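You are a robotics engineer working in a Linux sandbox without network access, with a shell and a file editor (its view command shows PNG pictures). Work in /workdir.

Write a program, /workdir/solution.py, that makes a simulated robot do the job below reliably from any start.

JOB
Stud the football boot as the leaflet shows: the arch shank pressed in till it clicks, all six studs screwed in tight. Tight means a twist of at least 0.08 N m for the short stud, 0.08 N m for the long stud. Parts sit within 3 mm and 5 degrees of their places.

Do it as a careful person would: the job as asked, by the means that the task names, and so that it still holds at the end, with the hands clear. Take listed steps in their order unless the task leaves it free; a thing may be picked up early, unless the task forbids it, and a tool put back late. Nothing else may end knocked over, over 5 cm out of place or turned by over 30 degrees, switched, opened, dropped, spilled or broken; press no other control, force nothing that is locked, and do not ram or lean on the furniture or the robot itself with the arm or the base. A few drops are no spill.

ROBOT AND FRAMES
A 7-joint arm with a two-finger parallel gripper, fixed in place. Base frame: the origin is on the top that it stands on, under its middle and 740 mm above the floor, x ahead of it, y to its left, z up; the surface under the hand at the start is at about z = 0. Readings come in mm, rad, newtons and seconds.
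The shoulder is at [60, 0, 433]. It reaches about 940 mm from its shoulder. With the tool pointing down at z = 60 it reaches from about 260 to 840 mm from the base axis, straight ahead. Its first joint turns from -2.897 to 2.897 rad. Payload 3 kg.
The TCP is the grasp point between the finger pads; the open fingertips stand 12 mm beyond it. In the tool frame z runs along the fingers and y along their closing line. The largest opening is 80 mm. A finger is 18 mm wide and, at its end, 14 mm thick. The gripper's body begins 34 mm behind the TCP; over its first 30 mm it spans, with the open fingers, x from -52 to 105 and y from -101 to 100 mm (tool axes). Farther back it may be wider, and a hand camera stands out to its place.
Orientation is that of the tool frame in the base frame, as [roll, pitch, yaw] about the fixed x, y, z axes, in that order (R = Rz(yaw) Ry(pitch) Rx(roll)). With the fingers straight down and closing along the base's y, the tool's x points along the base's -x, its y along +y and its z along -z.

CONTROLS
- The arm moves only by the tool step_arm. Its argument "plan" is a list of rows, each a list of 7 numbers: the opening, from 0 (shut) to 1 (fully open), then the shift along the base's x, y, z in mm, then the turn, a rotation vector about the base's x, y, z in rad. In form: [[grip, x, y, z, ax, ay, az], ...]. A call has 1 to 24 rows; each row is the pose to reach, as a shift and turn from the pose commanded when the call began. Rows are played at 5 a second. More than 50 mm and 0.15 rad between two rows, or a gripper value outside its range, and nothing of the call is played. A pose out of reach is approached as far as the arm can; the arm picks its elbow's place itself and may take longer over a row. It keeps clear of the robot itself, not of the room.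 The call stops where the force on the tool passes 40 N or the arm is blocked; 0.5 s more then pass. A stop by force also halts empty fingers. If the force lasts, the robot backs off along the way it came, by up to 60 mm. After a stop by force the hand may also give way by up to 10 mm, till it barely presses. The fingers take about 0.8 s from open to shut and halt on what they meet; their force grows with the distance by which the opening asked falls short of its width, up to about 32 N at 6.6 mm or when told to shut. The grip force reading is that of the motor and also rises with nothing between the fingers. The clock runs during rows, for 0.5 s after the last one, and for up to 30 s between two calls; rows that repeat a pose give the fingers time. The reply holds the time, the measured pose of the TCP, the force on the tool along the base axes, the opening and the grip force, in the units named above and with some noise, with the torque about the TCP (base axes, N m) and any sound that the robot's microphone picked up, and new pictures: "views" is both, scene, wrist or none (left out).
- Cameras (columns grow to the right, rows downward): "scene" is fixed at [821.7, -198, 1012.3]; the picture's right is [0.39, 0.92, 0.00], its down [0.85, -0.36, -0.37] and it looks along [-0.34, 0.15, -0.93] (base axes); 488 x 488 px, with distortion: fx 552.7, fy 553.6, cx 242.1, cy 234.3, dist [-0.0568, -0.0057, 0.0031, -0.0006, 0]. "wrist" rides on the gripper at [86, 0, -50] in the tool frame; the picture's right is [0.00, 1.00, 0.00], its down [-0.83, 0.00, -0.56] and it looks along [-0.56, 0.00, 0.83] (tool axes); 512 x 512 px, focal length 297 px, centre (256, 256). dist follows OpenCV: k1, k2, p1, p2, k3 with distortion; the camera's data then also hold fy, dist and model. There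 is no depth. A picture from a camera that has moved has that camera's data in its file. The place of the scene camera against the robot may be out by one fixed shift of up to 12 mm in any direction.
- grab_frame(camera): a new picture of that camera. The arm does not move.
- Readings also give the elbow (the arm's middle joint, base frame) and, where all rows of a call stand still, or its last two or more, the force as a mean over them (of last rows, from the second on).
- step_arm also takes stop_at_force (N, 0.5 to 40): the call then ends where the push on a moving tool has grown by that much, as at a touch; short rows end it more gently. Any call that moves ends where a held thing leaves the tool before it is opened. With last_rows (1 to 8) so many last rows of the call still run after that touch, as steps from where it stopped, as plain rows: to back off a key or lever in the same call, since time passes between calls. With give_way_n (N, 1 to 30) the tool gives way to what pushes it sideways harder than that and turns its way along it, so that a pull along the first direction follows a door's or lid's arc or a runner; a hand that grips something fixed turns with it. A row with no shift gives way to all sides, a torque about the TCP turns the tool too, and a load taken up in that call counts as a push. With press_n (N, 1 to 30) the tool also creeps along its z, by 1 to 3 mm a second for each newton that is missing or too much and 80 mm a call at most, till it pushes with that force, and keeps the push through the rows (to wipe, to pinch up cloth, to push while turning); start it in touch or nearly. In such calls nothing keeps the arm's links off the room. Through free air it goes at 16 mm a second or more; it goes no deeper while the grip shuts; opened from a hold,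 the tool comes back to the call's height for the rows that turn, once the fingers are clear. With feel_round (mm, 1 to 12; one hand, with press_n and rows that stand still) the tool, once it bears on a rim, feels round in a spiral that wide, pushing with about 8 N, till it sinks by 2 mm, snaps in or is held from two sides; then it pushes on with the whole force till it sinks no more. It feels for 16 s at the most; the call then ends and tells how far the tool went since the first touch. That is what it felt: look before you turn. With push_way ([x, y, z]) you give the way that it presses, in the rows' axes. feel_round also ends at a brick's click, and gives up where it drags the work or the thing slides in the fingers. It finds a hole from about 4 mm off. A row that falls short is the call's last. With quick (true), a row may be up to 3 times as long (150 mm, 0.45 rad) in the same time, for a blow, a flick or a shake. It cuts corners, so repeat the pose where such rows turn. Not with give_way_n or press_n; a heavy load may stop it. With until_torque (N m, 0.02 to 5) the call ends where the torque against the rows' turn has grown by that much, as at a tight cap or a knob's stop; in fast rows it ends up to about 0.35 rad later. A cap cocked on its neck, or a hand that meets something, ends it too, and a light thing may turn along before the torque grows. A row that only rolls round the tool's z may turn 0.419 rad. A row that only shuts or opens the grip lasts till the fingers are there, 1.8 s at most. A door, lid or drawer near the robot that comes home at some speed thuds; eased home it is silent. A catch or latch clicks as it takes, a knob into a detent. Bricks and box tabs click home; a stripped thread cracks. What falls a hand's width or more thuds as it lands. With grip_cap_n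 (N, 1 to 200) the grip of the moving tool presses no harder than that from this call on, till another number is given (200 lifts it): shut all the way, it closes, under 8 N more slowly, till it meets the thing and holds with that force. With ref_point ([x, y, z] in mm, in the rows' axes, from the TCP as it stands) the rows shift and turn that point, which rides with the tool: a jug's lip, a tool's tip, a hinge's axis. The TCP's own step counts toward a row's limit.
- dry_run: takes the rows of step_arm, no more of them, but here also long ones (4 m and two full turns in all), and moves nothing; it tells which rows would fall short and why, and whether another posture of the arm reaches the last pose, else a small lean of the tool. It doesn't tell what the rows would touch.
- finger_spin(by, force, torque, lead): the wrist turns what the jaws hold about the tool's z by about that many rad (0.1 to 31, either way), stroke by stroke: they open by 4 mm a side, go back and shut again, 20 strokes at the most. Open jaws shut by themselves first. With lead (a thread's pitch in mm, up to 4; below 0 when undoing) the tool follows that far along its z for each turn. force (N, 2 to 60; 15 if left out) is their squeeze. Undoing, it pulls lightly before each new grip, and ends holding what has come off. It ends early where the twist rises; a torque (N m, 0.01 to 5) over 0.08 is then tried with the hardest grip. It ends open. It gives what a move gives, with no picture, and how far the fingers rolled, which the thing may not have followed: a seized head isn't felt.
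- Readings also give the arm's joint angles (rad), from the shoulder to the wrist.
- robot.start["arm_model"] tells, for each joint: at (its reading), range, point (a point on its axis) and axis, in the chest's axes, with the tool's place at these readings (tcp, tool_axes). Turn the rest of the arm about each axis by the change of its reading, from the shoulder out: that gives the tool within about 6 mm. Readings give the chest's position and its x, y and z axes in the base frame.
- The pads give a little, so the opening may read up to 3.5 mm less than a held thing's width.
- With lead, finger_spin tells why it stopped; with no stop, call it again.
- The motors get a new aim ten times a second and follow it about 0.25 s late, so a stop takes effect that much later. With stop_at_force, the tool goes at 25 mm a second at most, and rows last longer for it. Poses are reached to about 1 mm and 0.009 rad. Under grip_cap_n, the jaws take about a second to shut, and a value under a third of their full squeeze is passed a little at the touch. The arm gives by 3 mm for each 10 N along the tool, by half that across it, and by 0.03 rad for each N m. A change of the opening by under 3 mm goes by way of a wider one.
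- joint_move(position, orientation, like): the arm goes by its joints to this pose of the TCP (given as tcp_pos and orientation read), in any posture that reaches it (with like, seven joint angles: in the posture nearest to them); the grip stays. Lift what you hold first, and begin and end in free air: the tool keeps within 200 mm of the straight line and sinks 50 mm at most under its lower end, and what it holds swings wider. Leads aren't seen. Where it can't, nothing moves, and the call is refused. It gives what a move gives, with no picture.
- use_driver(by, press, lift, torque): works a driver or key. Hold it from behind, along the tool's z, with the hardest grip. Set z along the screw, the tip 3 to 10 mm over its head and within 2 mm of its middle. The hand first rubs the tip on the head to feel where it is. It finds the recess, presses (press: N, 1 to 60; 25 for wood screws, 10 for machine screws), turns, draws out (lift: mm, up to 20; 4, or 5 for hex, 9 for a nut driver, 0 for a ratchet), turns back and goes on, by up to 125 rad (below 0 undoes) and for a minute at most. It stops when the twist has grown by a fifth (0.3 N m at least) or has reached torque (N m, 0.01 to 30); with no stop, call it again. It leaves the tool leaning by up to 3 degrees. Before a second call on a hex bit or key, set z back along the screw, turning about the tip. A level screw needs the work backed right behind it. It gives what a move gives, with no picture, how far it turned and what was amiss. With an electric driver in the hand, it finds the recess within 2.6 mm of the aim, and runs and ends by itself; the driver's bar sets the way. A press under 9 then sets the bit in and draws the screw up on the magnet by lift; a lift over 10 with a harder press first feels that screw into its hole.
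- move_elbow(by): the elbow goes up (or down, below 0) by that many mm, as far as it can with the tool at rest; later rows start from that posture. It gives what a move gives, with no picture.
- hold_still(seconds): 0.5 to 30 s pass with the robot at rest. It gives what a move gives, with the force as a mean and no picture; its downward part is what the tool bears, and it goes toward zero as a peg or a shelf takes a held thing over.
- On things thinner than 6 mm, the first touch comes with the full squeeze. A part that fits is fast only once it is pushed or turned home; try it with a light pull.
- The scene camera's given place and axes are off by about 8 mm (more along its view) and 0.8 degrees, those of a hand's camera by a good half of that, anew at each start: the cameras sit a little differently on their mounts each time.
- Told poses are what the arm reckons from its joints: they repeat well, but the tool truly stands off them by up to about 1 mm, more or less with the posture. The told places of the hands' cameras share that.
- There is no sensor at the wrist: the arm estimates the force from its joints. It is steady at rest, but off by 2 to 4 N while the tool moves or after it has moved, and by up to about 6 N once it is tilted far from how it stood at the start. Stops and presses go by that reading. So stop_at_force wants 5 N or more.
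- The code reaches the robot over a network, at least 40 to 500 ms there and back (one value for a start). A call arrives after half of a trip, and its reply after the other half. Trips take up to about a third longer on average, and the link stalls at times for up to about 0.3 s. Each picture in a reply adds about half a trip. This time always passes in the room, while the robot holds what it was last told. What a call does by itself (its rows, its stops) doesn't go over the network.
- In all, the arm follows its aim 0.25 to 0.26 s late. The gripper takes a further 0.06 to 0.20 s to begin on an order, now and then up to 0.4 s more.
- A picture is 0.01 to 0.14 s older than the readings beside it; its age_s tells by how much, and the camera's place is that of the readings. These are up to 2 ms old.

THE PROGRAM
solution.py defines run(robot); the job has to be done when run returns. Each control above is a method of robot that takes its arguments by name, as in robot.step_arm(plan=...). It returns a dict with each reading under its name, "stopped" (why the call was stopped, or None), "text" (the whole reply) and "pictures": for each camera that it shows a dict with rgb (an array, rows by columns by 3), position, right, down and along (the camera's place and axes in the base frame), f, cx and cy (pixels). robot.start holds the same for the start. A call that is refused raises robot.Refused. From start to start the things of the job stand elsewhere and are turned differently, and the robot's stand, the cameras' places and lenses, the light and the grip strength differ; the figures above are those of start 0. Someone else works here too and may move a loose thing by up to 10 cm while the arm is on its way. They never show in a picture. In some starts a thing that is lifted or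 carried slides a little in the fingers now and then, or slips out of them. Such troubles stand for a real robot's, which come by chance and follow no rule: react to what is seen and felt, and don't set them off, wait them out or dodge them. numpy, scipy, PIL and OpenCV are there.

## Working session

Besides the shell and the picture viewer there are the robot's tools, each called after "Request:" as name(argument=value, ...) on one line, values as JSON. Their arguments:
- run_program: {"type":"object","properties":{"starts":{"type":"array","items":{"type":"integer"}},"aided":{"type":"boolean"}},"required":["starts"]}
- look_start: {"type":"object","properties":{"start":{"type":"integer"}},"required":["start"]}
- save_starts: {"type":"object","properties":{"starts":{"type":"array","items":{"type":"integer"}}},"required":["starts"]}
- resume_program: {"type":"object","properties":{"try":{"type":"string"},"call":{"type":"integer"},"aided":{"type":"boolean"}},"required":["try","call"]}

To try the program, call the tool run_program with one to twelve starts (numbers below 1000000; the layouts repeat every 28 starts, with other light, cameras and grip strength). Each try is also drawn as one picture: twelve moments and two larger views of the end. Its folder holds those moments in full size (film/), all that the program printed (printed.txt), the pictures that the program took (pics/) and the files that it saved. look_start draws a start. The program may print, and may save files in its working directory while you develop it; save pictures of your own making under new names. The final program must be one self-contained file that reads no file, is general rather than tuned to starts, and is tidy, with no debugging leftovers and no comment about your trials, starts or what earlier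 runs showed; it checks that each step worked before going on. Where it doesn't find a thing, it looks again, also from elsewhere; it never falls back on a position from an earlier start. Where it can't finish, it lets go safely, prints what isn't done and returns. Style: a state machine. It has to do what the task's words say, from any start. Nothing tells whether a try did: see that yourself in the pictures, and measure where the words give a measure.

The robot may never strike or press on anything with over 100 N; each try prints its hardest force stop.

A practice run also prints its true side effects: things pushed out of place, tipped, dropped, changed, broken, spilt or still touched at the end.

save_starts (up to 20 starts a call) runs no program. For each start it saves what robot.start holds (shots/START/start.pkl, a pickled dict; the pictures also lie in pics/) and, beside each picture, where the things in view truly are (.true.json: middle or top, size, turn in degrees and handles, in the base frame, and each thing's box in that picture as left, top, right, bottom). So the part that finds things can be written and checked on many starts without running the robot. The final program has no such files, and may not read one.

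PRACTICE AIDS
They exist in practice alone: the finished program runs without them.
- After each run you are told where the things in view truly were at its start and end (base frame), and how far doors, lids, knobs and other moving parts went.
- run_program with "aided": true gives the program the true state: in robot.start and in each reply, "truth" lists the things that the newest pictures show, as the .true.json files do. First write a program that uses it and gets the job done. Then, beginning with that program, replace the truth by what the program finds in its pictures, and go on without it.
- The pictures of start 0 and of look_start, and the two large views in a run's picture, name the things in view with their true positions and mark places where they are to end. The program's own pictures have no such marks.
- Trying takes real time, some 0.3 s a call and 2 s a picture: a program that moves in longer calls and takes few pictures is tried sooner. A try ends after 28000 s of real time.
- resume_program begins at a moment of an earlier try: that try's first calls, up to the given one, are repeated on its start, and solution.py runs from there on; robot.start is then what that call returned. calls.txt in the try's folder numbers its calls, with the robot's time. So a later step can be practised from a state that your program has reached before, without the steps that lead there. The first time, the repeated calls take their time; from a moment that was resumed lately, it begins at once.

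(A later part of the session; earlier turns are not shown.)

```bash
cd /workdir && cat src/30_things.py src/40_camera.py src/50_parts.py
```

```text
# --------------------------------------------------------------------------------------------------
# The things of the job, each in its own frame
# --------------------------------------------------------------------------------------------------

TABLE = Boxes.of((-2000, 2000, -2000, 2000, -100, 0, 0))
ANYTHING_UNSEEN = Boxes.of((-2000, 2000, -2000, 2000, -100, 270, 0))

# The boot: the origin is in the middle of the sole's face, x points to the toe.
SOLE_HEIGHT = 128.3
SOCKETS = np.array([[-78.5, -21.35, 0], [-78.5, 20.95, 0], [26.0, -26.2, 0], [26.0, 27.0, 0],
                    [73.15, -24.2, 0], [73.15, 21.05, 0]])
RING_RADIUS = 5.7
SLOT, SLOT_HALF = np.array([-27.2, 0.95, 0.0]), np.array([26.3, 8.9])
SOLE_OUTLINE = np.array([
    [-105, -2], [-99, -20], [-85, -29], [-60, -32], [-16, -32], [12, -36], [45, -41], [74, -37], [94, -25],
    [105, -5], [98, 17], [86, 27], [63, 37], [30, 42], [-28, 34], [-66, 32], [-88, 28], [-100, 17]])
BOOT = Boxes.of(
    (-105, -98, -17, 17, -20, 0, 0), (-98, -88, -26, 27, -20, 0, 0), (-88, -10, -32, 34, -20, 0, 0),
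    (-10, 76, -41, 42, -26, 0, 0), (76, 90, -36, 31, -24, 0, 0), (90, 105, -24, 21, -18, 0, 0),
    (-78, 0, -6, 8, -50, -24, 24), (0, 78, -21, 22, -40, -14, 12),
    (-62, -48, -2, 2, -100, -70, 23), (60, 70, -5, 5, -120, -40, 5))
BOOT_PLATE = Boxes.of((-105, 105, -46, 46, 0, 10, 0), (-127, 127, -12, 12, 0, 4, 0),
                      (-121, -112, -4.5, 4.5, 0, 7, 0), (112, 121, -4.5, 4.5, 0, 7, 0)).placed(-SOLE_HEIGHT * UP, np.eye(3))

# The stand is bolted to the bench. Walls run along the bench's back and its end beyond the toe.
BENCH_LOW, BENCH_HIGH = np.array([-600.0, -385.0]), np.array([600.0, 405.0])
WALLS = Boxes.of((-1500, 1500, 395, 600, -200, 1500, 0), (590, 800, -1500, 1500, -200, 1500, 0))

# The leaflet: the origin is in the middle of its lower edge, y points to its back.
LEAFLET_TILT = turn([np.radians(61.5), 0, 0])
LEAFLET = Boxes.of((-212, 212, 0, 304, -6, 0, 3)).placed([0, 0, 0], LEAFLET_TILT) \
    + Boxes.of((-212, 212, 75, 190, 0, 130, 0), (-212, 212, 125, 165, 0, 230, 0))
# How dark its print is, in squares of 15 mm.
LEAFLET_PRINT = np.array([[".:+*#".index(mark) for mark in row] for row in (
    "::.......::.....+*++....:++.",
    ":.::.....::.....::::...:::+.",
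    ".:*++:::..............:.....",
    "..###*++....:+:......:+.:...",
    ".:###**+...::*#+..:+:+::+...",
    ".*######+...:::..::+:::+:...",
    "..:+*###*:+:::+:..:+::.:::..",
    ".......:..**++:.:.+++++++:..",
    ".:........++++:+:.:++:+++::.",
    ":+.....:+:........:::::::::.",
    "........:..::...............",
    "..........:+++:::...........",
    ".....+....:##**++..:++:::+:.",
    "....:.....:###+*+..+:+*:::+.",
    "....::....*#####*+.:++++:+:.",
    "....:.+*+.:+*####*..::::::..",
    "...:+::::.....::+...........",
    "...:++++:.........:...:.....")], float)
HOLDER_HEIGHT = 14.0


@dataclass
class Pose:
    """Where a thing stands that keeps level."""
    origin: np.ndarray
    yaw: float

    def point(self, local):
        return self.origin + np.asarray(local, float) @ about_z(self.yaw).T

    def local(self, point):
        return (point - self.origin) @ about_z(self.yaw)

    def boxes(self, shape):
        return shape.placed(self.origin, about_z(self.yaw))


# --------------------------------------------------------------------------------------------------
# Seeing: pictures, the boot and the camera's mount
# --------------------------------------------------------------------------------------------------

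class Picture:
    """A camera's picture. Its mount is the shared correction of the told camera pose."""

    def __init__(self, data, mount, fingers=None):
        self.rgb = data["rgb"].astype(np.float32)
        self.told_eye = np.array(data["position"], float)
        self.told_axes = np.array([data["right"], data["down"], data["along"]], float).T
        self.focal, self.centre = data["f"], np.array([data["cx"], data["cy"]]) - 0.5
        self.mount = mount
        self.unhidden = np.pad(np.ones(np.array(self.rgb.shape[:2]) - 4, np.uint8), 2)
        if fingers is not None:
            self.unhidden[-40:] = 0
            for corners in self.project(fingers.corners()):
                cv2.fillConvexPoly(self.unhidden, cv2.convexHull(corners.astype(np.int32)), 0)

    @property
    def eye(self):
        return self.told_eye + self.told_axes @ self.mount[:3]

    @property
    def axes(self):
        return self.told_axes @ turn(self.mount[3:])

    def project(self, points):
        seen = (points - self.eye) @ self.axes
        return self.centre + self.focal * seen[..., :2] / np.maximum(seen[..., 2:], 1e-3)

    def on_level(self, pixels, height):
        """Where the rays through these pixels meet a level plane."""
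        flat = (np.asarray(pixels, float) - self.centre) / self.focal
        rays = np.concatenate([flat, np.ones_like(flat[..., :1])], -1) @ self.axes.T
        return self.eye + rays * (height - self.eye[2]) / np.minimum(rays[..., 2:], -1e-3)

    def shows(self, points, blockers=None):
        shown = self.sample(points, self.unhidden) > 0
        if blockers is not None:
            shown[shown] = ~blockers.hide(self.eye, points[shown])
        return shown

    def sample(self, points, image=None):
        return sample(self.rgb if image is None else image, self.project(points))


def sample(image, pixels):
    """An image's values at any array of pixel coordinates."""
    flat = np.clip(pixels, -10, 2000).reshape(-1, 2).astype(np.float32)
    grid = np.resize(flat, (-(-len(flat) // 1000), 1000, 2))
    values = cv2.remap(image, grid, None, cv2.INTER_LINEAR, borderMode=cv2.BORDER_REPLICATE)
    return values.reshape(-1, *image.shape[2:])[:len(flat)].reshape(pixels.shape[:-1] + image.shape[2:])


def level_grid(centre, reach, step):
    """A level square or rectangle of points, laid out like an image."""
    xs, ys = (np.arange(-r, r + step / 2, step) for r in np.broadcast_to(reach, 2))
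    return centre + np.stack(np.broadcast_arrays(xs[None], ys[:, None], 0.0), -1)


def disc(radius):
    size = 2 * int(radius) + 1
    return cv2.getStructuringElement(cv2.MORPH_ELLIPSE, (size, size))


def blur(image, sigma):
    return cv2.GaussianBlur(image, (0, 0), sigma)


def match_sole(picture, centre, reach, step, yaws):
    """The pose at which the sole's pattern (pale, with slot and rings) fits best, and how well."""
    grid = level_grid(centre, reach + 115, step)
    blue = blur(picture.sample(grid)[..., 2], 0.6)
    shown = picture.shows(grid).astype(np.float32)
    flat = level_grid(np.zeros(3), 115, 0.5)
    outline = np.round((SOLE_OUTLINE + 115) * 2).astype(np.int32)
    sole = cv2.fillPoly(np.zeros(flat.shape[:2], np.float32), [outline], 1.0)
    dark = (np.abs(flat - SLOT)[..., :2] < SLOT_HALF).all(-1) | (norm(flat[..., None, :] - SOCKETS).min(-1) < 6.5)
    pattern = blur(np.dstack([cv2.dilate(sole, disc(8)), np.where(dark, 0.15, 0.65 + 0.35 * sole)]), step * 1.6)
    window = level_grid(np.zeros(3), step * (115 // step), step)
    best = (-1.0, None)
    for yaw in yaws:
        weight, shade = sample(pattern.astype(np.float32), ((window @ about_z(yaw))[..., :2] + 115) * 2).transpose(2, 0, 1)
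        weight = weight / weight.sum()
        shade = shade - np.sum(weight * shade)
        mean, power, seen = (cv2.filter2D(image, -1, weight) for image in (blue, blue * blue, shown))
        spread = np.sqrt((np.maximum(power - mean * mean, 0) + 25) * np.sum(weight * shade * shade))
        fit = cv2.filter2D(blue, -1, weight * shade) / spread * (seen > 0.9)
        at = np.unravel_index(fit.argmax(), fit.shape)
        if fit[at] > best[0]:
            best = (fit[at], Pose(grid[at], yaw))
    return best


def find_boot(picture):
    """The boot's pose as one picture shows it, or None."""
    centre = picture.on_level(picture.centre, SOLE_HEIGHT)
    _, boot = match_sole(picture, centre, 450, 4.0, np.radians(np.arange(0, 360, 6)))
    fit, boot = match_sole(picture, boot.origin, 10, 1.5, boot.yaw + np.radians(np.arange(-6, 7, 1.5)))
    return boot if fit > 0.68 else None


def ring_pixel(picture, guess, reach):
    """The pixel of the middle of a socket's ring that lies within reach of a guess, or None."""
    step = 0.25
    grid = level_grid(guess, RING_RADIUS + reach + 3, step)
    if not picture.shows(grid[::8, ::8]).all():
        return None
    blue = picture.sample(grid)[..., 2]
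    pale = cv2.morphologyEx(blur(blue, 3), cv2.MORPH_CLOSE, disc(8 / step))
    for share in (0.62, 0.75, 0.87):
        dark = (blue < share * pale).astype(np.uint8)
        for outline in cv2.findContours(dark, cv2.RETR_EXTERNAL, cv2.CHAIN_APPROX_NONE)[0]:
            moments = cv2.moments(outline)
            if abs(np.sqrt(moments["m00"] / np.pi) * step - RING_RADIUS) < 0.8:
                middle = np.array([moments["m10"], moments["m01"]]) / moments["m00"]
                if norm(outline[:, 0] - middle).std() * step < 0.35:
                    return picture.project(grid[0, 0] + step * np.append(middle, 0))
    return None


def calibrate(pictures, boot, mount):
    """Fit the boot's pose and the camera's mount (in place) to the sockets; also counts the sightings."""
    for reach in (11, 4):
        sightings = [(picture, socket, ring_pixel(picture, boot.point(socket), reach))
                     for picture in pictures for socket in SOCKETS]
        sightings = [s for s in sightings if s[2] is not None]

        def misses(values):
            mount[:] = values[4:]
            pose = Pose(values[:3], values[3])
            seen = [picture.project(pose.point(socket)) - pixel for picture, socket, pixel in sightings]
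            return np.concatenate(seen + [mount / [20, 20, 20, 0.04, 0.04, 0.04], [(values[2] - SOLE_HEIGHT) / 5]])

        fit = least_squares(misses, np.concatenate([boot.origin, [boot.yaw], mount]), loss="soft_l1", f_scale=0.4,
                            x_scale=[1, 1, 1, 0.01, 1, 1, 1, 0.004, 0.004, 0.004])
        left = norm(misses(fit.x)[:-7].reshape(-1, 2))
        boot = Pose(fit.x[:3], fit.x[3])
    return boot, int(np.sum(left < 0.8))


def find_leaflet(pictures, boot):
    """The pose behind the boot at which the leaflet's print fits the pictures best, or None."""
    sheet = level_grid(np.array([0, 135, 0]), (202.5, 127.5), 15)[::-1].reshape(-1, 3) @ LEAFLET_TILT.T
    shades = [blur(picture.rgb.mean(-1), 3.5) for picture in pictures]

    def centred(values, weight):
        return (values - (values * weight).sum(-1, keepdims=True) / (weight.sum(-1, keepdims=True) + 1)) * weight

    def score(trials):
        points = boot.point(trials[:, None] * [1, 1, 0] + apply(about_z(trials[:, 2])[:, None], sheet) - SOLE_HEIGHT * UP)
        agreement, total = 0, 300
        for picture, shade in zip(pictures, shades):
            shown = picture.shows(points)
            seen, drawn = centred(picture.sample(points, shade), shown), centred(LEAFLET_PRINT.ravel(), shown)
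            count = shown.sum(-1) * (shown.sum(-1) > 80)
            agreement, total = agreement - count * (unit(seen) * unit(drawn)).sum(-1), total + count
        return agreement / total

    trials = combinations(np.arange(-180, 181, 20.0), np.arange(90, 261, 15.0), np.radians(np.arange(-30, 31, 6)))
    (x, y, yaw), fit = climb(score, np.stack(trials, -1), [10, 8, 0.05])
    return Pose(boot.point([x, y, 0]) * [1, 1, 0], boot.yaw + yaw) if fit > 0.35 else None


# --------------------------------------------------------------------------------------------------
# The loose parts: their shapes, finding them on the bench and measuring how they lie
# --------------------------------------------------------------------------------------------------

class Mesh:
    """Short edges of a solid: where two faces meet, how plainly that shows, and the area beside them."""

    def __init__(self, rings, creases):
        """From closed outlines stacked along z, the first and last of them shrunk to a point."""
        rings = np.array(rings, float)
        around, along = np.roll(rings, -1, 1) - rings, np.diff(rings, axis=0)
        normal, nothing = unit(np.cross(around[1:] + around[:-1], along)), np.zeros(along.shape[:2])
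        sets = [((rings + around / 2)[1:-1], around[1:-1], np.stack([normal[:-1], normal[1:]], -2),
                 nothing[1:] + np.array(creases)[:, None], nothing[1:])]
        for share in (1 / 6, 1 / 2, 5 / 6):
            area = norm(np.cross(around[:-1] * (1 - share) + around[1:] * share, along / 3))
            sets.append((rings[:-1] + share * along, along / 3, np.stack([normal, np.roll(normal, 1, 1)], -2),
                         nothing, area))
        self.middle, self.span, self.faces, self.crease, self.area = (
            np.concatenate([array.reshape(-1, *array.shape[2:]) for array in arrays]) for arrays in zip(*sets))


@dataclass(eq=False)
class Kind:
    """A kind of part. Its z axis points up once it is fitted, and its origin is where it is gripped."""
    name: str
    mesh: Mesh
    body: Boxes
    foot: float
    home: float
    deepest_grip: float
    least_fit: float
    rests: np.ndarray
    colour: np.ndarray

    @property
    def top(self):
        return self.mesh.middle[:, 2].max()

    def depth(self, axes):
        """How far it reaches below its origin when it is turned like this."""
        return -np.min(self.mesh.middle @ axes[2])

    def tint(self, shade):
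        """How much of its colour there is in a shade, which is the logarithm of a colour over the bench's."""
        return np.clip(shade @ self.colour, 0, 1)


STUD_RADIUS, STUD_FOOT, STUD_UNDERSIDE, STEM_RADIUS = 8.8, 10.4, 3.7, 2.7


def stud_kind(name, colour, crown_rest, crown):
    """A stud from the (radius, height, crease) of its crown's circles."""
    angles = np.radians(np.arange(0, 360, 15))
    profile = [(0, -STUD_FOOT, 0), (STEM_RADIUS, -STUD_FOOT, 1), (STEM_RADIUS, -STUD_UNDERSIDE, 0.5),
               (STUD_RADIUS, -STUD_UNDERSIDE, 1), (STUD_RADIUS, 4.2, 0.2), *crown]
    rings = [np.stack([r * np.cos(angles), r * np.sin(angles), h + 0 * angles], -1) for r, h, _ in profile]
    return Kind(name, Mesh(rings, [crease for _, _, crease in profile[1:-1]]),
                Boxes.of((-2, 2, -2, 2, -3, crown[-1][1] - 7, 7)), STUD_FOOT, 6.5, 6.0, 25.0 if colour[0] < 0 else 60.0, np.radians([0, 180, 90, crown_rest, 42]),
                np.array(colour, np.float32))


def shank_kind():
    angles = np.radians([15, 45, 75])
    quarter = np.concatenate([[[26, 1.2]], [20, 2.5] + 6 * np.stack([np.cos(angles), np.sin(angles)], -1),
                              [[x, 8.5] for x in (18, 14, 10, 6, 2)]])
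    half = np.concatenate([quarter, quarter[::-1] * [-1, 1]])
    outline = np.pad(np.concatenate([half, -half]), ((0, 0), (0, 1)))
    rings = [0 * outline - 6 * UP, outline - 6 * UP, outline + 6 * UP, 0 * outline + 6 * UP]
    return Kind("arch shank", Mesh(rings, [0.3, 0.3]), Boxes.of((-26, 26, -8.5, 8.5, -6, 6, 0)), 6.0, 4.0, 11.0, 250.0,
                np.radians([0, 90]), np.array([-0.8, -0.8, 0], np.float32))


SHANK = shank_kind()
SHORT_STUD = stud_kind("short stud", [1.2, -1.2, 0], 107, [(8.2, 4.3, 0), (6.9, 7.2, 0), (5.4, 8.4, 0), (0, 9.2, 0)])
LONG_STUD = stud_kind("long stud", [-5, 0, 5], 113, [(8.3, 4.3, 0), (5.8, 11.7, 1), (3.5, 12.3, 0), (0, 12.5, 0)])


@dataclass(eq=False)
class Part:
    kind: Kind
    centre: np.ndarray
    axes: np.ndarray
    fit: float = 0.0

    @property
    def boxes(self):
        return self.kind.body.placed(self.centre, self.axes)


def lying(yaw, tilt):
    """The axes of a part that is rolled about its x axis and then turned."""
    return about_z(yaw) @ turn([tilt, 0, 0])


def bench_colour(levels):
    """The commonest logarithmic colour among some, leaving out the dark and the reddish ones."""
    levels = levels[levels[:, 0] - levels[:, 1] < np.percentile(levels[:, 0] - levels[:, 1], 20) + 0.2]
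    return np.median(levels[levels[:, 0] > np.percentile(levels[:, 0], 80) - 0.5], 0)


class Evidence:
    """A picture's edges and tints at one scale (in mm at a place), for scoring a part's poses."""

    def __init__(self, picture, kind, place, scale):
        self.picture, self.kind = picture, kind
        sigma = max(scale * picture.focal / norm(place - picture.eye), 0.7)
        level = blur(np.log(picture.rgb + 12), sigma)
        down, right = (sigma * slope for slope in np.gradient(level, axis=(0, 1)))
        shown = picture.unhidden.astype(np.float32)
        self.edges = np.dstack([(right * right).mean(-1), (right * down).mean(-1), (down * down).mean(-1), shown])
        shade = level - bench_colour(picture.sample(level_grid(place, 40 if kind is SHANK else 24, 2), level).reshape(-1, 3))
        self.tint = (kind.tint(shade) - 0.5) * shown
        if kind is LONG_STUD:
            self.tint = np.minimum(self.tint, np.maximum(shade[..., 0] + 0.9, 0))

    def slopes(self, centres, middle, span):
        """How strong the picture's edges are across and along some short lines, and how long these look."""
        picture = self.picture
        way = picture.project(centres[0] + middle + span / 2) - picture.project(centres[0] + middle - span / 2)
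        u, v = unit(way).T
        uu, uv, vv, shown = np.moveaxis(picture.sample(centres[:, None] + middle, self.edges), -1, 0)
        across = np.maximum(uu * v * v - 2 * uv * u * v + vv * u * u, 0)
        strengths = np.log1p(np.sqrt([across, np.maximum(uu + vv - across, 0)]) / 0.015)
        return *(strengths * shown), shown * norm(way) * norm(picture.eye - centres[0]) / picture.focal

    def features(self, centres, axes):
        """For each centre: the outline and the area that the picture bears out, less what it does not."""
        kind, mesh = self.kind, self.kind.mesh
        to_eye = unit((self.picture.eye - centres.mean(0)) @ axes - mesh.middle)
        facing = np.sum(mesh.faces * to_eye[:, None], -1)
        height, middle, span = mesh.middle[:, 2], mesh.middle @ axes.T, mesh.span @ axes.T
        stem = (norm(mesh.middle[:, :2]) < STEM_RADIUS + 0.01) & (height < 0) & (kind is not SHANK)
        passing = mesh.middle + to_eye * (-STUD_UNDERSIDE - height[:, None]) / np.maximum(to_eye[:, 2:], 1e-3)
        seen = ~(stem & (to_eye[:, 2] > 0) & (norm(passing[:, :2]) < STUD_RADIUS))
        weight = seen * np.where(facing.min(1) > 0, mesh.crease, facing.max(1) > 0)
        area = seen * mesh.area * np.maximum(facing[:, 0], 0)

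        across, along, length = self.slopes(centres, middle[weight > 0], span[weight > 0])
        F = [(x * length) @ weight[weight > 0] for x in (across, along, 1)]
        ribs = (area > 0) & (facing[:, 0] > 0.4) & (np.abs(height) < 4) & (np.abs(mesh.faces[:, 0, 2]) < 0.1)
        across, along, _ = self.slopes(centres, middle[ribs], span[ribs]) if ribs.any() else np.zeros((3,len(centres),0))
        F += [across @ area[ribs], along @ area[ribs], 0*F[0] + area[ribs].sum()]
        plain = (area > 0) & (facing[:, 0] > 0.5) & ~ribs & ~stem & (np.abs(height - 4.25) > 0.3)
        across, along, _ = self.slopes(centres, middle[plain], span[plain])
        F += [np.maximum(across, along) @ area[plain], 0*F[0] + area[plain].sum()]
        if kind is LONG_STUD:
            skyward = (2 * facing[:, :1] * mesh.faces[:, 0] - to_eye) @ axes[2]
            area = area * np.clip(0.5 + 3 * skyward, 0, 1)
        tint = self.picture.sample(centres[:, None] + middle[area > 0], self.tint)
        F += [tint @ (area * ~stem)[area > 0], np.maximum(tint, 0) @ (area * stem)[area > 0]]
        return np.stack(F, -1)

    def score(self, centres, axes):
        return self.features(centres, axes) @ WEIGHTS[self.kind.name]


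WEIGHTS = {'arch shank': [1, -.7, -.35, 0, 0, 0, 0, 0, .6, 0], 'short stud': [1, -.7, -.35, .5, -.5, 0, -.2, .1, .6, -1.8],
           'long stud': [1, -.7, -.35, .5, -.5, 0, 0, 0, .6, .6]}


def score_poses(evidence, centres, angles, axes_at):
    """Mean scores over the pictures, for centres and turns that are given by one angle each."""
    scores = np.zeros(len(centres))
    for angle in np.unique(angles):
        scores[angles == angle] = np.mean([e.score(centres[angles == angle], axes_at(angle)) for e in evidence], 0)
    return scores


def fit_part(kind, pictures, guess, floors=(0.0,)):
    """The best fit to the pictures for each way in which the part can rest near a guess, the best first."""
    coarse, fine = ([Evidence(picture, kind, guess, scale) for picture in pictures] for scale in (0.9, 0.3))
    fits, shifts = [], np.arange(-12, 12.1, 1.5)
    for tilt in kind.rests:
        def score(trials, evidence=fine):
            return score_poses(evidence, trials[:, :3], trials[:, 3], lambda yaw: lying(yaw, tilt))

        turning = kind is SHANK or np.sin(tilt) > 0.1
        yaws = np.radians(np.arange(0, 180, 8) if kind is SHANK else np.arange(0, 360, 20) if turning else [0])
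        heights = np.array(floors) + kind.depth(lying(0, tilt))
        trials = np.stack(combinations(guess[0] + shifts, guess[1] + shifts, heights, yaws), -1)
        best, fit = climb(score, trials[np.argsort(-score(trials, coarse))[:200]], [0.8, 0.8, 0, 0.12 * turning])
        fits.append(Part(kind, best[:3], lying(best[3], tilt), fit + (tilt == 0) * (22 if kind is SHORT_STUD else 4)))
    return sorted(fits, key=lambda part: -part.fit)


def refit_part(part, picture):
    """The part as one more picture shows it, allowing for a small shift."""
    evidence = Evidence(picture, part.kind, part.centre, 0.3)
    shifts = np.arange(-5, 5.1, 0.5)
    centre, fit = climb(lambda centres: evidence.score(centres, part.axes) - 0.5 * norm(centres - part.centre) ** 2,
                        part.centre + np.stack(combinations(shifts, shifts, [0]), -1), [0.25, 0.25, 0], rounds=2)
    return Part(part.kind, centre, part.axes, fit)
```

```bash
cd /workdir && cat src/55_survey.py src/60_plan.py
```

```text
class BenchMap:
    """Several pictures merged into one view of the bench from above, in the boot's axes."""
    STEP = 1.5

    def __init__(self, pictures, boot, blockers):
        middle, reach = (BENCH_HIGH + BENCH_LOW) / 2, (BENCH_HIGH - BENCH_LOW) / 2 - 12
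        self.boot = boot
        self.grid = boot.point(level_grid(np.append(middle, 12 - boot.origin[2]), reach, self.STEP))
        layers = np.ma.stack([self.layer(picture, blockers) for picture in pictures])
        merged = np.ma.median(layers, 0).filled(0)
        self.shade, self.contrast = merged[..., :3], merged[..., 3]

    def layer(self, picture, blockers):
        """One picture's shades and fine contrast, masked where it does not show the bench."""
        shown = picture.shows(self.grid, blockers)
        level = np.log(picture.sample(self.grid) + 12)
        filled = np.where(shown[..., None], level, np.median(level[shown], 0) if shown.any() else 0)
        bench = cv2.medianBlur((filled[::3, ::3] * 45).astype(np.uint8), 33).astype(np.float32) / 45
        shade = level - cv2.resize(bench, shown.shape[::-1])
        grey = shade.mean(-1)
        contrast = blur(np.abs(blur(grey, 0.7) - blur(grey, 3)) * shown, 3)
        return np.ma.array(np.dstack([shade, contrast]), mask=np.dstack([~shown] * 4))

    def patches(self, mask, thinnest):
        """The rectangles round a mask's patches, as (centre, axes, length, width)."""
        mask = cv2.morphologyEx(mask.astype(np.uint8), cv2.MORPH_CLOSE, disc(3))
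        mask = cv2.morphologyEx(mask, cv2.MORPH_OPEN, disc(thinnest / 2 / self.STEP))
        for outline in cv2.findContours(mask, cv2.RETR_EXTERNAL, cv2.CHAIN_APPROX_NONE)[0]:
            middle, sides, angle = cv2.minAreaRect(outline)
            axes = about_z(self.boot.yaw + np.radians(angle + 90 * (sides[1] > sides[0])))
            yield sample(self.grid, np.array(middle)), axes, (max(sides) + 1) * self.STEP, (min(sides) + 1) * self.STEP

    def holders(self):
        """Boxes round the wooden stud holders."""
        red, green, blue = np.moveaxis(self.shade, -1, 0)
        wood = (red - blue > 0.3) & (red - green < 0.6)
        return sum((Boxes.of((-length / 2, length / 2, -width / 2, width / 2, 0, HOLDER_HEIGHT, 0))
                    .placed(centre * [1, 1, 0], axes) for centre, axes, length, width in self.patches(wood, 26)),
                   Boxes.of())

    def parts(self, fixtures):
        """What may be parts, the likeliest first; a fit below zero means that it is doubtful."""
        apart = fixtures.distance(self.grid * [1, 1, 0] + 3 * UP).min(-1)
        red = self.shade[..., 0] - self.shade[..., 1] > 0.6
        found = [Part(SHORT_STUD, centre, np.eye(3), 14 - abs(length - 18))
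                 for centre, _, length, _ in self.patches(red, 7) if length < 45]
        dark = (self.shade[..., 0] < -0.55) & ~red & (apart > 3)
        found += [Part(SHANK, centre, axes, 11 - abs(length - 53) - abs(width - 18))
                  for centre, axes, length, width in self.patches(dark, 9) if 25 < length < 90 and width < 45]
        silver = blur(LONG_STUD.tint(self.shade) * (self.shade[..., 0] > -0.7), 2) * self.contrast * (apart > 5)
        for row, column in np.argwhere((silver == cv2.dilate(silver, disc(10))) & (silver > 0.015)):
            spot = self.grid[row, column]
            on_other = any(part.fit > 0 and part.kind is not LONG_STUD and part.boxes.distance(spot).min() < 7
                           for part in found)
            found.append(Part(LONG_STUD, spot, np.eye(3), 200 * (silver[row, column] * (not on_other) - 0.034)))
        return sorted(found, key=lambda part: -part.fit)


# --------------------------------------------------------------------------------------------------
# Planning: what is where, where to look from, how to take hold of a part and how to set it down
# --------------------------------------------------------------------------------------------------

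ALL_ROUND = np.radians(np.arange(0, 360, 15))
PICK_YAWS, PICK_LEANS = np.radians(np.arange(0, 360, 5)), np.radians(np.arange(-36, 53, 4))
LAY_LEANS = np.radians([-32, 48])
STEEPEST_INSERTION = np.radians(66)
ENTRY_DEPTH, LAY_GAP = 1.5, 1.5


def poke_pattern(step, long, wide):
    """The points of a honeycomb within an ellipse, from the middle outwards."""
    column, row = combinations(np.arange(-12, 13), np.arange(-12, 13))
    points = step * np.stack([column + row / 2, row * np.sqrt(0.75)], -1)
    out = norm(points / [long, wide])
    return points[np.argsort(out)][:np.sum(out <= 1)]


# Where to feel for a hole, along and across the tool's x: with a stud, and with the shank.
POKES = poke_pattern(1.8, 6.0, 3.8), poke_pattern(1.2, 5.0, 2.5)


@dataclass(eq=False)
class Seat:
    """A place in the sole, in the boot's frame."""
    kind: Kind
    spot: np.ndarray
    filled: bool = False
    done: bool = False
    turned: float = 0.0

    @property
    def name(self):
        if self.kind is SHANK:
            return self.kind.name
        row = "heel" if self.spot[0] < 0 else "ball" if self.spot[0] < 50 else "toe"
        return f"{self.kind.name} at the {row}, on the side {'towards' if self.spot[1] > 0 else 'away from'} the leaflet"

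    def part(self, boot, depth):
        """Its part, with the foot so far below the sole's face."""
        return Part(self.kind, boot.point(self.spot + (self.kind.foot - depth) * UP), about_z(boot.yaw))


@dataclass
class Scene:
    """What is known of where things are. The seats are listed in the leaflet's order."""
    seats: list
    loose: list
    holders: Boxes
    boot: Pose = None
    leaflet: Pose = None

    def open_seats(self, kind):
        return [seat for seat in self.seats if seat.kind is kind and not seat.filled]

    def furniture(self):
        boxes = STAND + self.boot.boxes(BOOT + BOOT_PLATE + WALLS)
        return boxes if self.leaflet is None else boxes + self.leaflet.boxes(LEAFLET)

    def obstacles(self, but=None):
        """Everything that the hand has to keep clear of, but for one loose part or one seat's part."""
        boxes = TABLE + self.furniture() + self.holders
        for part in self.loose:
            if part is not but and part.fit > 0:
                boxes = boxes + part.boxes.grown(1.5)
        for seat in self.seats:
            if seat.filled and seat is not but:
                boxes = boxes + seat.part(self.boot, seat.kind.home if seat.done else 0).boxes
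        return boxes

    def floors(self, point):
        """The heights of whatever a part near this point could rest on."""
        if point[2] > SOLE_HEIGHT:
            return self.boot.origin[2:]
        low = self.holders + self.boot.boxes(BOOT_PLATE)
        under = low.distance(point * [1, 1, 0]) < 10
        return np.unique(np.append((low.centre + low.half)[under, 2].round(), 0))

    def free_spots(self, near):
        """Roomy places on the bench at an easy reach, the best first."""
        spots = self.boot.point(level_grid(np.array([0, -60, 0]), (440, 200), 40).reshape(-1, 3)) * [1, 1, 0]
        room = (self.furniture() + self.holders).distance(spots + 8 * UP).min(1)
        for part in self.loose:
            room = np.minimum(room, 1.5 * norm(part.centre - spots))
        cost = 300 / np.clip(room, 1, 170) + np.abs(norm(spots) - 530) / 100 + norm(spots - near) / 600
        return spots[np.argsort(cost)[:5]]

    def with_leaflet_pushed(self, by):
        return replace(self, leaflet=Pose(self.leaflet.point([0, by, 0]), self.leaflet.yaw))


@dataclass
class Approach:
    """A tool pose at the work, the straight way back from it and a posture at the end of that way."""
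    index: int
    place: np.ndarray
    axes: np.ndarray
    back: np.ndarray
    q: np.ndarray
    cost: float


@dataclass
class Hold:
    """How a part sits in the hand (its pose in the tool's frame), and how wide it is there."""
    part: Part
    width: float

    @property
    def upright_lean(self):
        """The tool's lean at which the part stands upright."""
        return np.arctan2(self.part.axes[0, 2], -self.part.axes[2, 2])


@dataclass
class Pick:
    """A way to take a part. With a lean to lay it down at, it does not lead straight into a seat."""
    approach: Approach
    hold: Hold
    opening: float
    lay_lean: float


def fingertip_drop(offset, lean):
    """How far the fingers' ends reach below a held part's origin."""
    sine, cosine = np.sin(lean), np.cos(lean)
    corner = np.maximum(12 * cosine + 9 * np.abs(sine), -7 * cosine + 11.5 * np.abs(sine))
    return corner + offset[..., 0] * sine - offset[..., 2] * cosine


class Planner:
    """Finds poses and postures that keep clear of the obstacles, and shuns those that have failed."""

    def __init__(self, arm):
        self.arm, self.model = arm, arm.model
        self.failed = []

    def effort(self, q):
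        return self.model.strain(q)[0] + 0.15 * norm(q - self.arm.q)

    def views(self, target, distances, leans, cost, obstacles, blockers=None):
        """Postures in which the hand's camera looks at a point, the best first."""
        yaw, lean, distance = combinations(ALL_ROUND[::2], np.radians(leans), distances)
        axes = tool_axes(yaw, lean)
        looks = axes @ CAMERA_LOOK
        eyes = target - distance[:, None] * looks
        places, costs = eyes - axes @ CAMERA_PLACE, cost(looks, distance)
        good = clearance(hand_boxes(FULL_OPENING).placed(places, axes), obstacles) > self.arm.TRAVEL_GAP
        if blockers is not None:
            good &= ~blockers.hide(eyes, target)
        order = np.argsort(costs)
        order = order[good[order]]
        for first in range(0, len(order), 60):
            index, q = self.model.postures(places[order[first:first + 60]], axes[order[first:first + 60]])
            index = order[first + index]
            free = self.model.link_room(q, obstacles) > self.arm.TRAVEL_GAP
            yield from q[self.best_of_each(index, costs[index] + self.effort(q), free)]

    @staticmethod
    def best_of_each(index, costs, good):
        """Which of the good postures is the cheapest for each pose, the cheapest of them first."""
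        order = np.argsort(costs)
        order = order[good[order]]
        return order[np.sort(np.unique(index[order], return_index=True)[1])]

    def approaches(self, places, axes, backs, costs, opening, obstacles, shut=0, variants=1):
        """Those of some tool poses that the arm can go into and out of, roughly the cheapest first.

        The fingers come with an opening and shut by so much. Where the poses come in runs of variants,
        only the best of each run is offered.
        """
        near = obstacles.only(obstacles.distance(places[::variants]).min(0) < 260)
        costs, opening = costs.astype(float), np.broadcast_to(opening, len(costs))
        for failed in self.failed:
            costs += 2 * (norm(places - failed.place) < 25) * np.exp(-(norm(turn_between(axes, failed.axes)) / 0.3) ** 2)
        for width in np.unique(opening[np.isfinite(costs)]):
            shapes = (HAND, (0, 0.4, 1), 2.0, 16), (finger_boxes(width, width - shut), (0, 0.12, 0.4), 0.6, 6)
            for shape, shares, least, ample in shapes:
                for share in shares:
                    left = np.isfinite(costs) & (opening == width)
                    gaps = clearance(shape.placed((places + share * backs)[left], axes[left]), near, ample)
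                    costs[left] += np.where(gaps > least, least / np.maximum(gaps, least) - least / ample, np.inf)
        order = costs.reshape(-1, variants).argmin(1) + np.arange(0, len(costs), variants)
        order = sorted(order[np.isfinite(costs[order])], key=costs.__getitem__)
        for first in range(0, len(order), 40):
            batch = np.array(order[first:first + 40])
            index, q = self.model.postures(places[batch], axes[batch])
            index = batch[index]
            outer, good = self.model.solve((places + backs)[index], axes[index], q, rounds=12, relax=0)
            room = np.minimum(self.model.link_room(q, obstacles), self.model.link_room(outer, obstacles))
            total = costs[index] + self.effort(q) + 6 / np.maximum(room, 1)
            good &= (room > 4) & (norm(outer - q) < 1.0)
            for j in self.best_of_each(index, total, good):
                yield Approach(index[j], places[index[j]], axes[index[j]], backs[index[j]], outer[j], total[j])

    def settings(self, hold, centres, lean, yaws, obstacles):
        """Approaches from above that bring a held part's origin to one of some points."""
        which, yaw = combinations(np.arange(len(centres)), yaws)
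        axes = tool_axes(yaw, lean + 0 * yaw)
        for approach in self.approaches(centres[which] - axes @ hold.part.centre, axes, np.tile(35 * UP, (len(yaw), 1)),
                                        0.4 * which, hold.width + 8, obstacles):
            yield replace(approach, index=which[approach.index])

    def insertions(self, hold, scene):
        """Approaches that enter a held part in one of the open seats."""
        kind = hold.part.kind
        centres = np.array([seat.part(scene.boot, ENTRY_DEPTH).centre for seat in scene.open_seats(kind)])
        yaws = scene.boot.yaw + (np.array([0, np.pi]) if kind is SHANK else ALL_ROUND)
        return self.settings(hold, centres, hold.upright_lean, yaws, scene.obstacles())

    def picks(self, part, scene):
        """Ways to take a part: first those that lead straight into a seat, then those that set it down better."""
        leads_on = {}
        for pick in self.grips(part, scene, laying_down=False):
            key = round(pick.hold.upright_lean, 2), *pick.hold.part.centre
            if key not in leads_on:
                leads_on[key] = any(self.insertions(pick.hold, scene))
            if leads_on[key]:
                yield pick
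        yield from self.grips(part, scene, laying_down=True)

    def sweeps(self, part, scene):
        """Ways to get a part out of a corner: by its edge or its top, or swept over from one finger to the other."""
        for known in (scene, replace(scene, loose=[])):
            picks = [pick for sweep, higher in product((0, 13, -13, 26, -26), (0, 4))
                     for pick in islice(self.grips(part, known, True, 7.0, sweep, higher), 1)]
            yield from sorted(picks, key=lambda pick: pick.approach.cost + 0.005 * pick.opening)

    def grips(self, part, scene, laying_down, off_middle=4.0, sweep=0, higher=0):
        """Picks with the part up to so far off the pads' middle, and the hand so much aside and higher."""
        kind = part.kind
        on_end = kind is not SHANK and abs(part.axes[2, 2]) > 0.95
        yaw, lean = combinations((scene.boot.yaw if on_end else heading(part.axes[:, 0])) + PICK_YAWS, PICK_LEANS)
        axes = tool_axes(yaw, lean)
        held = np.swapaxes(axes, 1, 2) @ part.axes
        extent = held[:, 1] @ kind.mesh.middle.T
        width, aside = np.ptp(extent, axis=1).round(), (extent.max(1) + extent.min(1)) / 2
        end_lean, end_height, costs = self.release(kind, held, lean, laying_down)

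        x, z = off_middle * np.array([0, -0.5, 0.5, -1, 1]), kind.deepest_grip + higher + np.arange(0, 4.6, 0.5)
        offsets = np.stack(np.broadcast_arrays(x[:, None], -aside[:, None, None], z), -1)
        clear = (fingertip_drop(offsets, lean[:, None, None]) < kind.depth(part.axes) - 1.3) \
            & (fingertip_drop(offsets, end_lean[:, None, None]) < end_height[:, None, None] - 1.0)
        offsets = np.take_along_axis(offsets, clear.argmax(2)[..., None, None], 2)[:, :, 0]
        slack = np.where(clear.any(2), 0.1 * np.abs(x) + 0.04 * (offsets[..., 2] - z[0] + 2) ** 2 + 0.1 * higher, np.inf)

        pose, along_fingers, shift = combinations(np.arange(len(yaw)), [0, 1], np.arange(len(x)))
        places = part.centre - apply(axes[pose], offsets[pose, shift] + [0, sweep, 0])
        backs = 45 * np.where(along_fingers[:, None], -axes[pose, :, 2], UP)
        costs = costs[pose] + slack[pose, shift] + 0.1 * along_fingers
        for spare in np.array([16, 8]) + 2 * abs(sweep):
            opening = width[pose] + spare
            for approach in self.approaches(places, axes[pose], backs, np.where(opening <= FULL_OPENING, costs, np.inf),
                                            opening, scene.obstacles(but=part), spare, len(x)):
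                i = pose[approach.index]
                hold = Hold(Part(kind, offsets[i, shift[approach.index]], held[i]), width[i])
                yield Pick(approach, hold, width[i] + spare, end_lean[i] if laying_down else None)

    @staticmethod
    def release(kind, held, lean, laying_down):
        """For some grips: the lean to let go at, the part's height over the ground then, and a cost."""
        upright_lean = np.arctan2(held[:, 0, 2], -held[:, 2, 2])
        skew = np.arccos(np.minimum(np.abs(held[:, 1]).max(1) if kind is SHANK else
                                    np.maximum(np.abs(held[:, 1, 2]), norm(held[:, 1, :2])), 1))
        turnable = (np.abs(held[:, 1, 2]) < 0.05) & (skew < 0.05)
        if not laying_down:
            fits = turnable & (np.abs(upright_lean) < STEEPEST_INSERTION) & ((kind is not SHANK) | (np.abs(held[:, 1, 1]) > 0.9))
            costs = 1.2 * np.abs(lean) + 0.8 * np.abs(upright_lean) + 0.5 * upright_lean ** 2
            return upright_lean, 0 * lean + kind.foot - ENTRY_DEPTH, np.where(fits, costs, np.inf)
        needed = upright_lean - np.clip(upright_lean, *LAY_LEANS)
        rests = np.sort(np.append(kind.rests[kind.rests < 1.6], np.radians([100, 110, 120, 180])))
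        tilt = np.sign(needed) * rests[np.searchsorted(rests, np.abs(needed) - 1e-3)]
        end_lean = np.where(turnable, np.clip(upright_lean - tilt, *LAY_LEANS), lean)
        after = tool_axes(0 * lean, end_lean) @ held
        costs = 0.6 * np.abs(lean) + 0.4 * np.abs(end_lean) + 5 * np.arccos(np.clip(after[:, 2, 2], -1, 1)) + 3 * skew
        return end_lean, np.array([kind.depth(a) for a in after]) + LAY_GAP, np.where((kind is SHANK) & (skew > 0.3), np.inf, costs)

    def pushes(self, scene, beside, by):
        """Approaches that push the leaflet back with the shut fingertips, more so at the end near a place."""
        pushed = scene.with_leaflet_pushed(by)
        along = np.clip(1.4 * scene.leaflet.local(beside)[0], -185, 185)
        side, high, yaw, lean = combinations(along * np.array([1, 0.7, 0.4]), [150, 180, 210],
                                             scene.leaflet.yaw + ALL_ROUND[::3], np.radians([-30, 0, 30, 50]))
        axes, normal = tool_axes(yaw, lean), about_z(scene.leaflet.yaw) @ LEAFLET_TILT[:, 2]
        standoff = -((normal @ axes) @ finger_boxes(0).corners().reshape(-1, 3).T).min(1) + 5
        places = pushed.leaflet.point(np.stack([side, high, 0 * side], -1) @ LEAFLET_TILT.T) + np.outer(standoff, normal)
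        backs = np.tile(scene.leaflet.point([0, -12, 0]) - pushed.leaflet.origin, (len(yaw), 1))
        costs = high / 100 + np.abs(side - along) / 100 + 2 * axes[:, :, 2] @ normal
        for approach in self.approaches(places, axes, backs, costs, 0, pushed.obstacles()):
            yield replace(approach, place=approach.place - 5 * normal, back=approach.back + 5 * normal)
```

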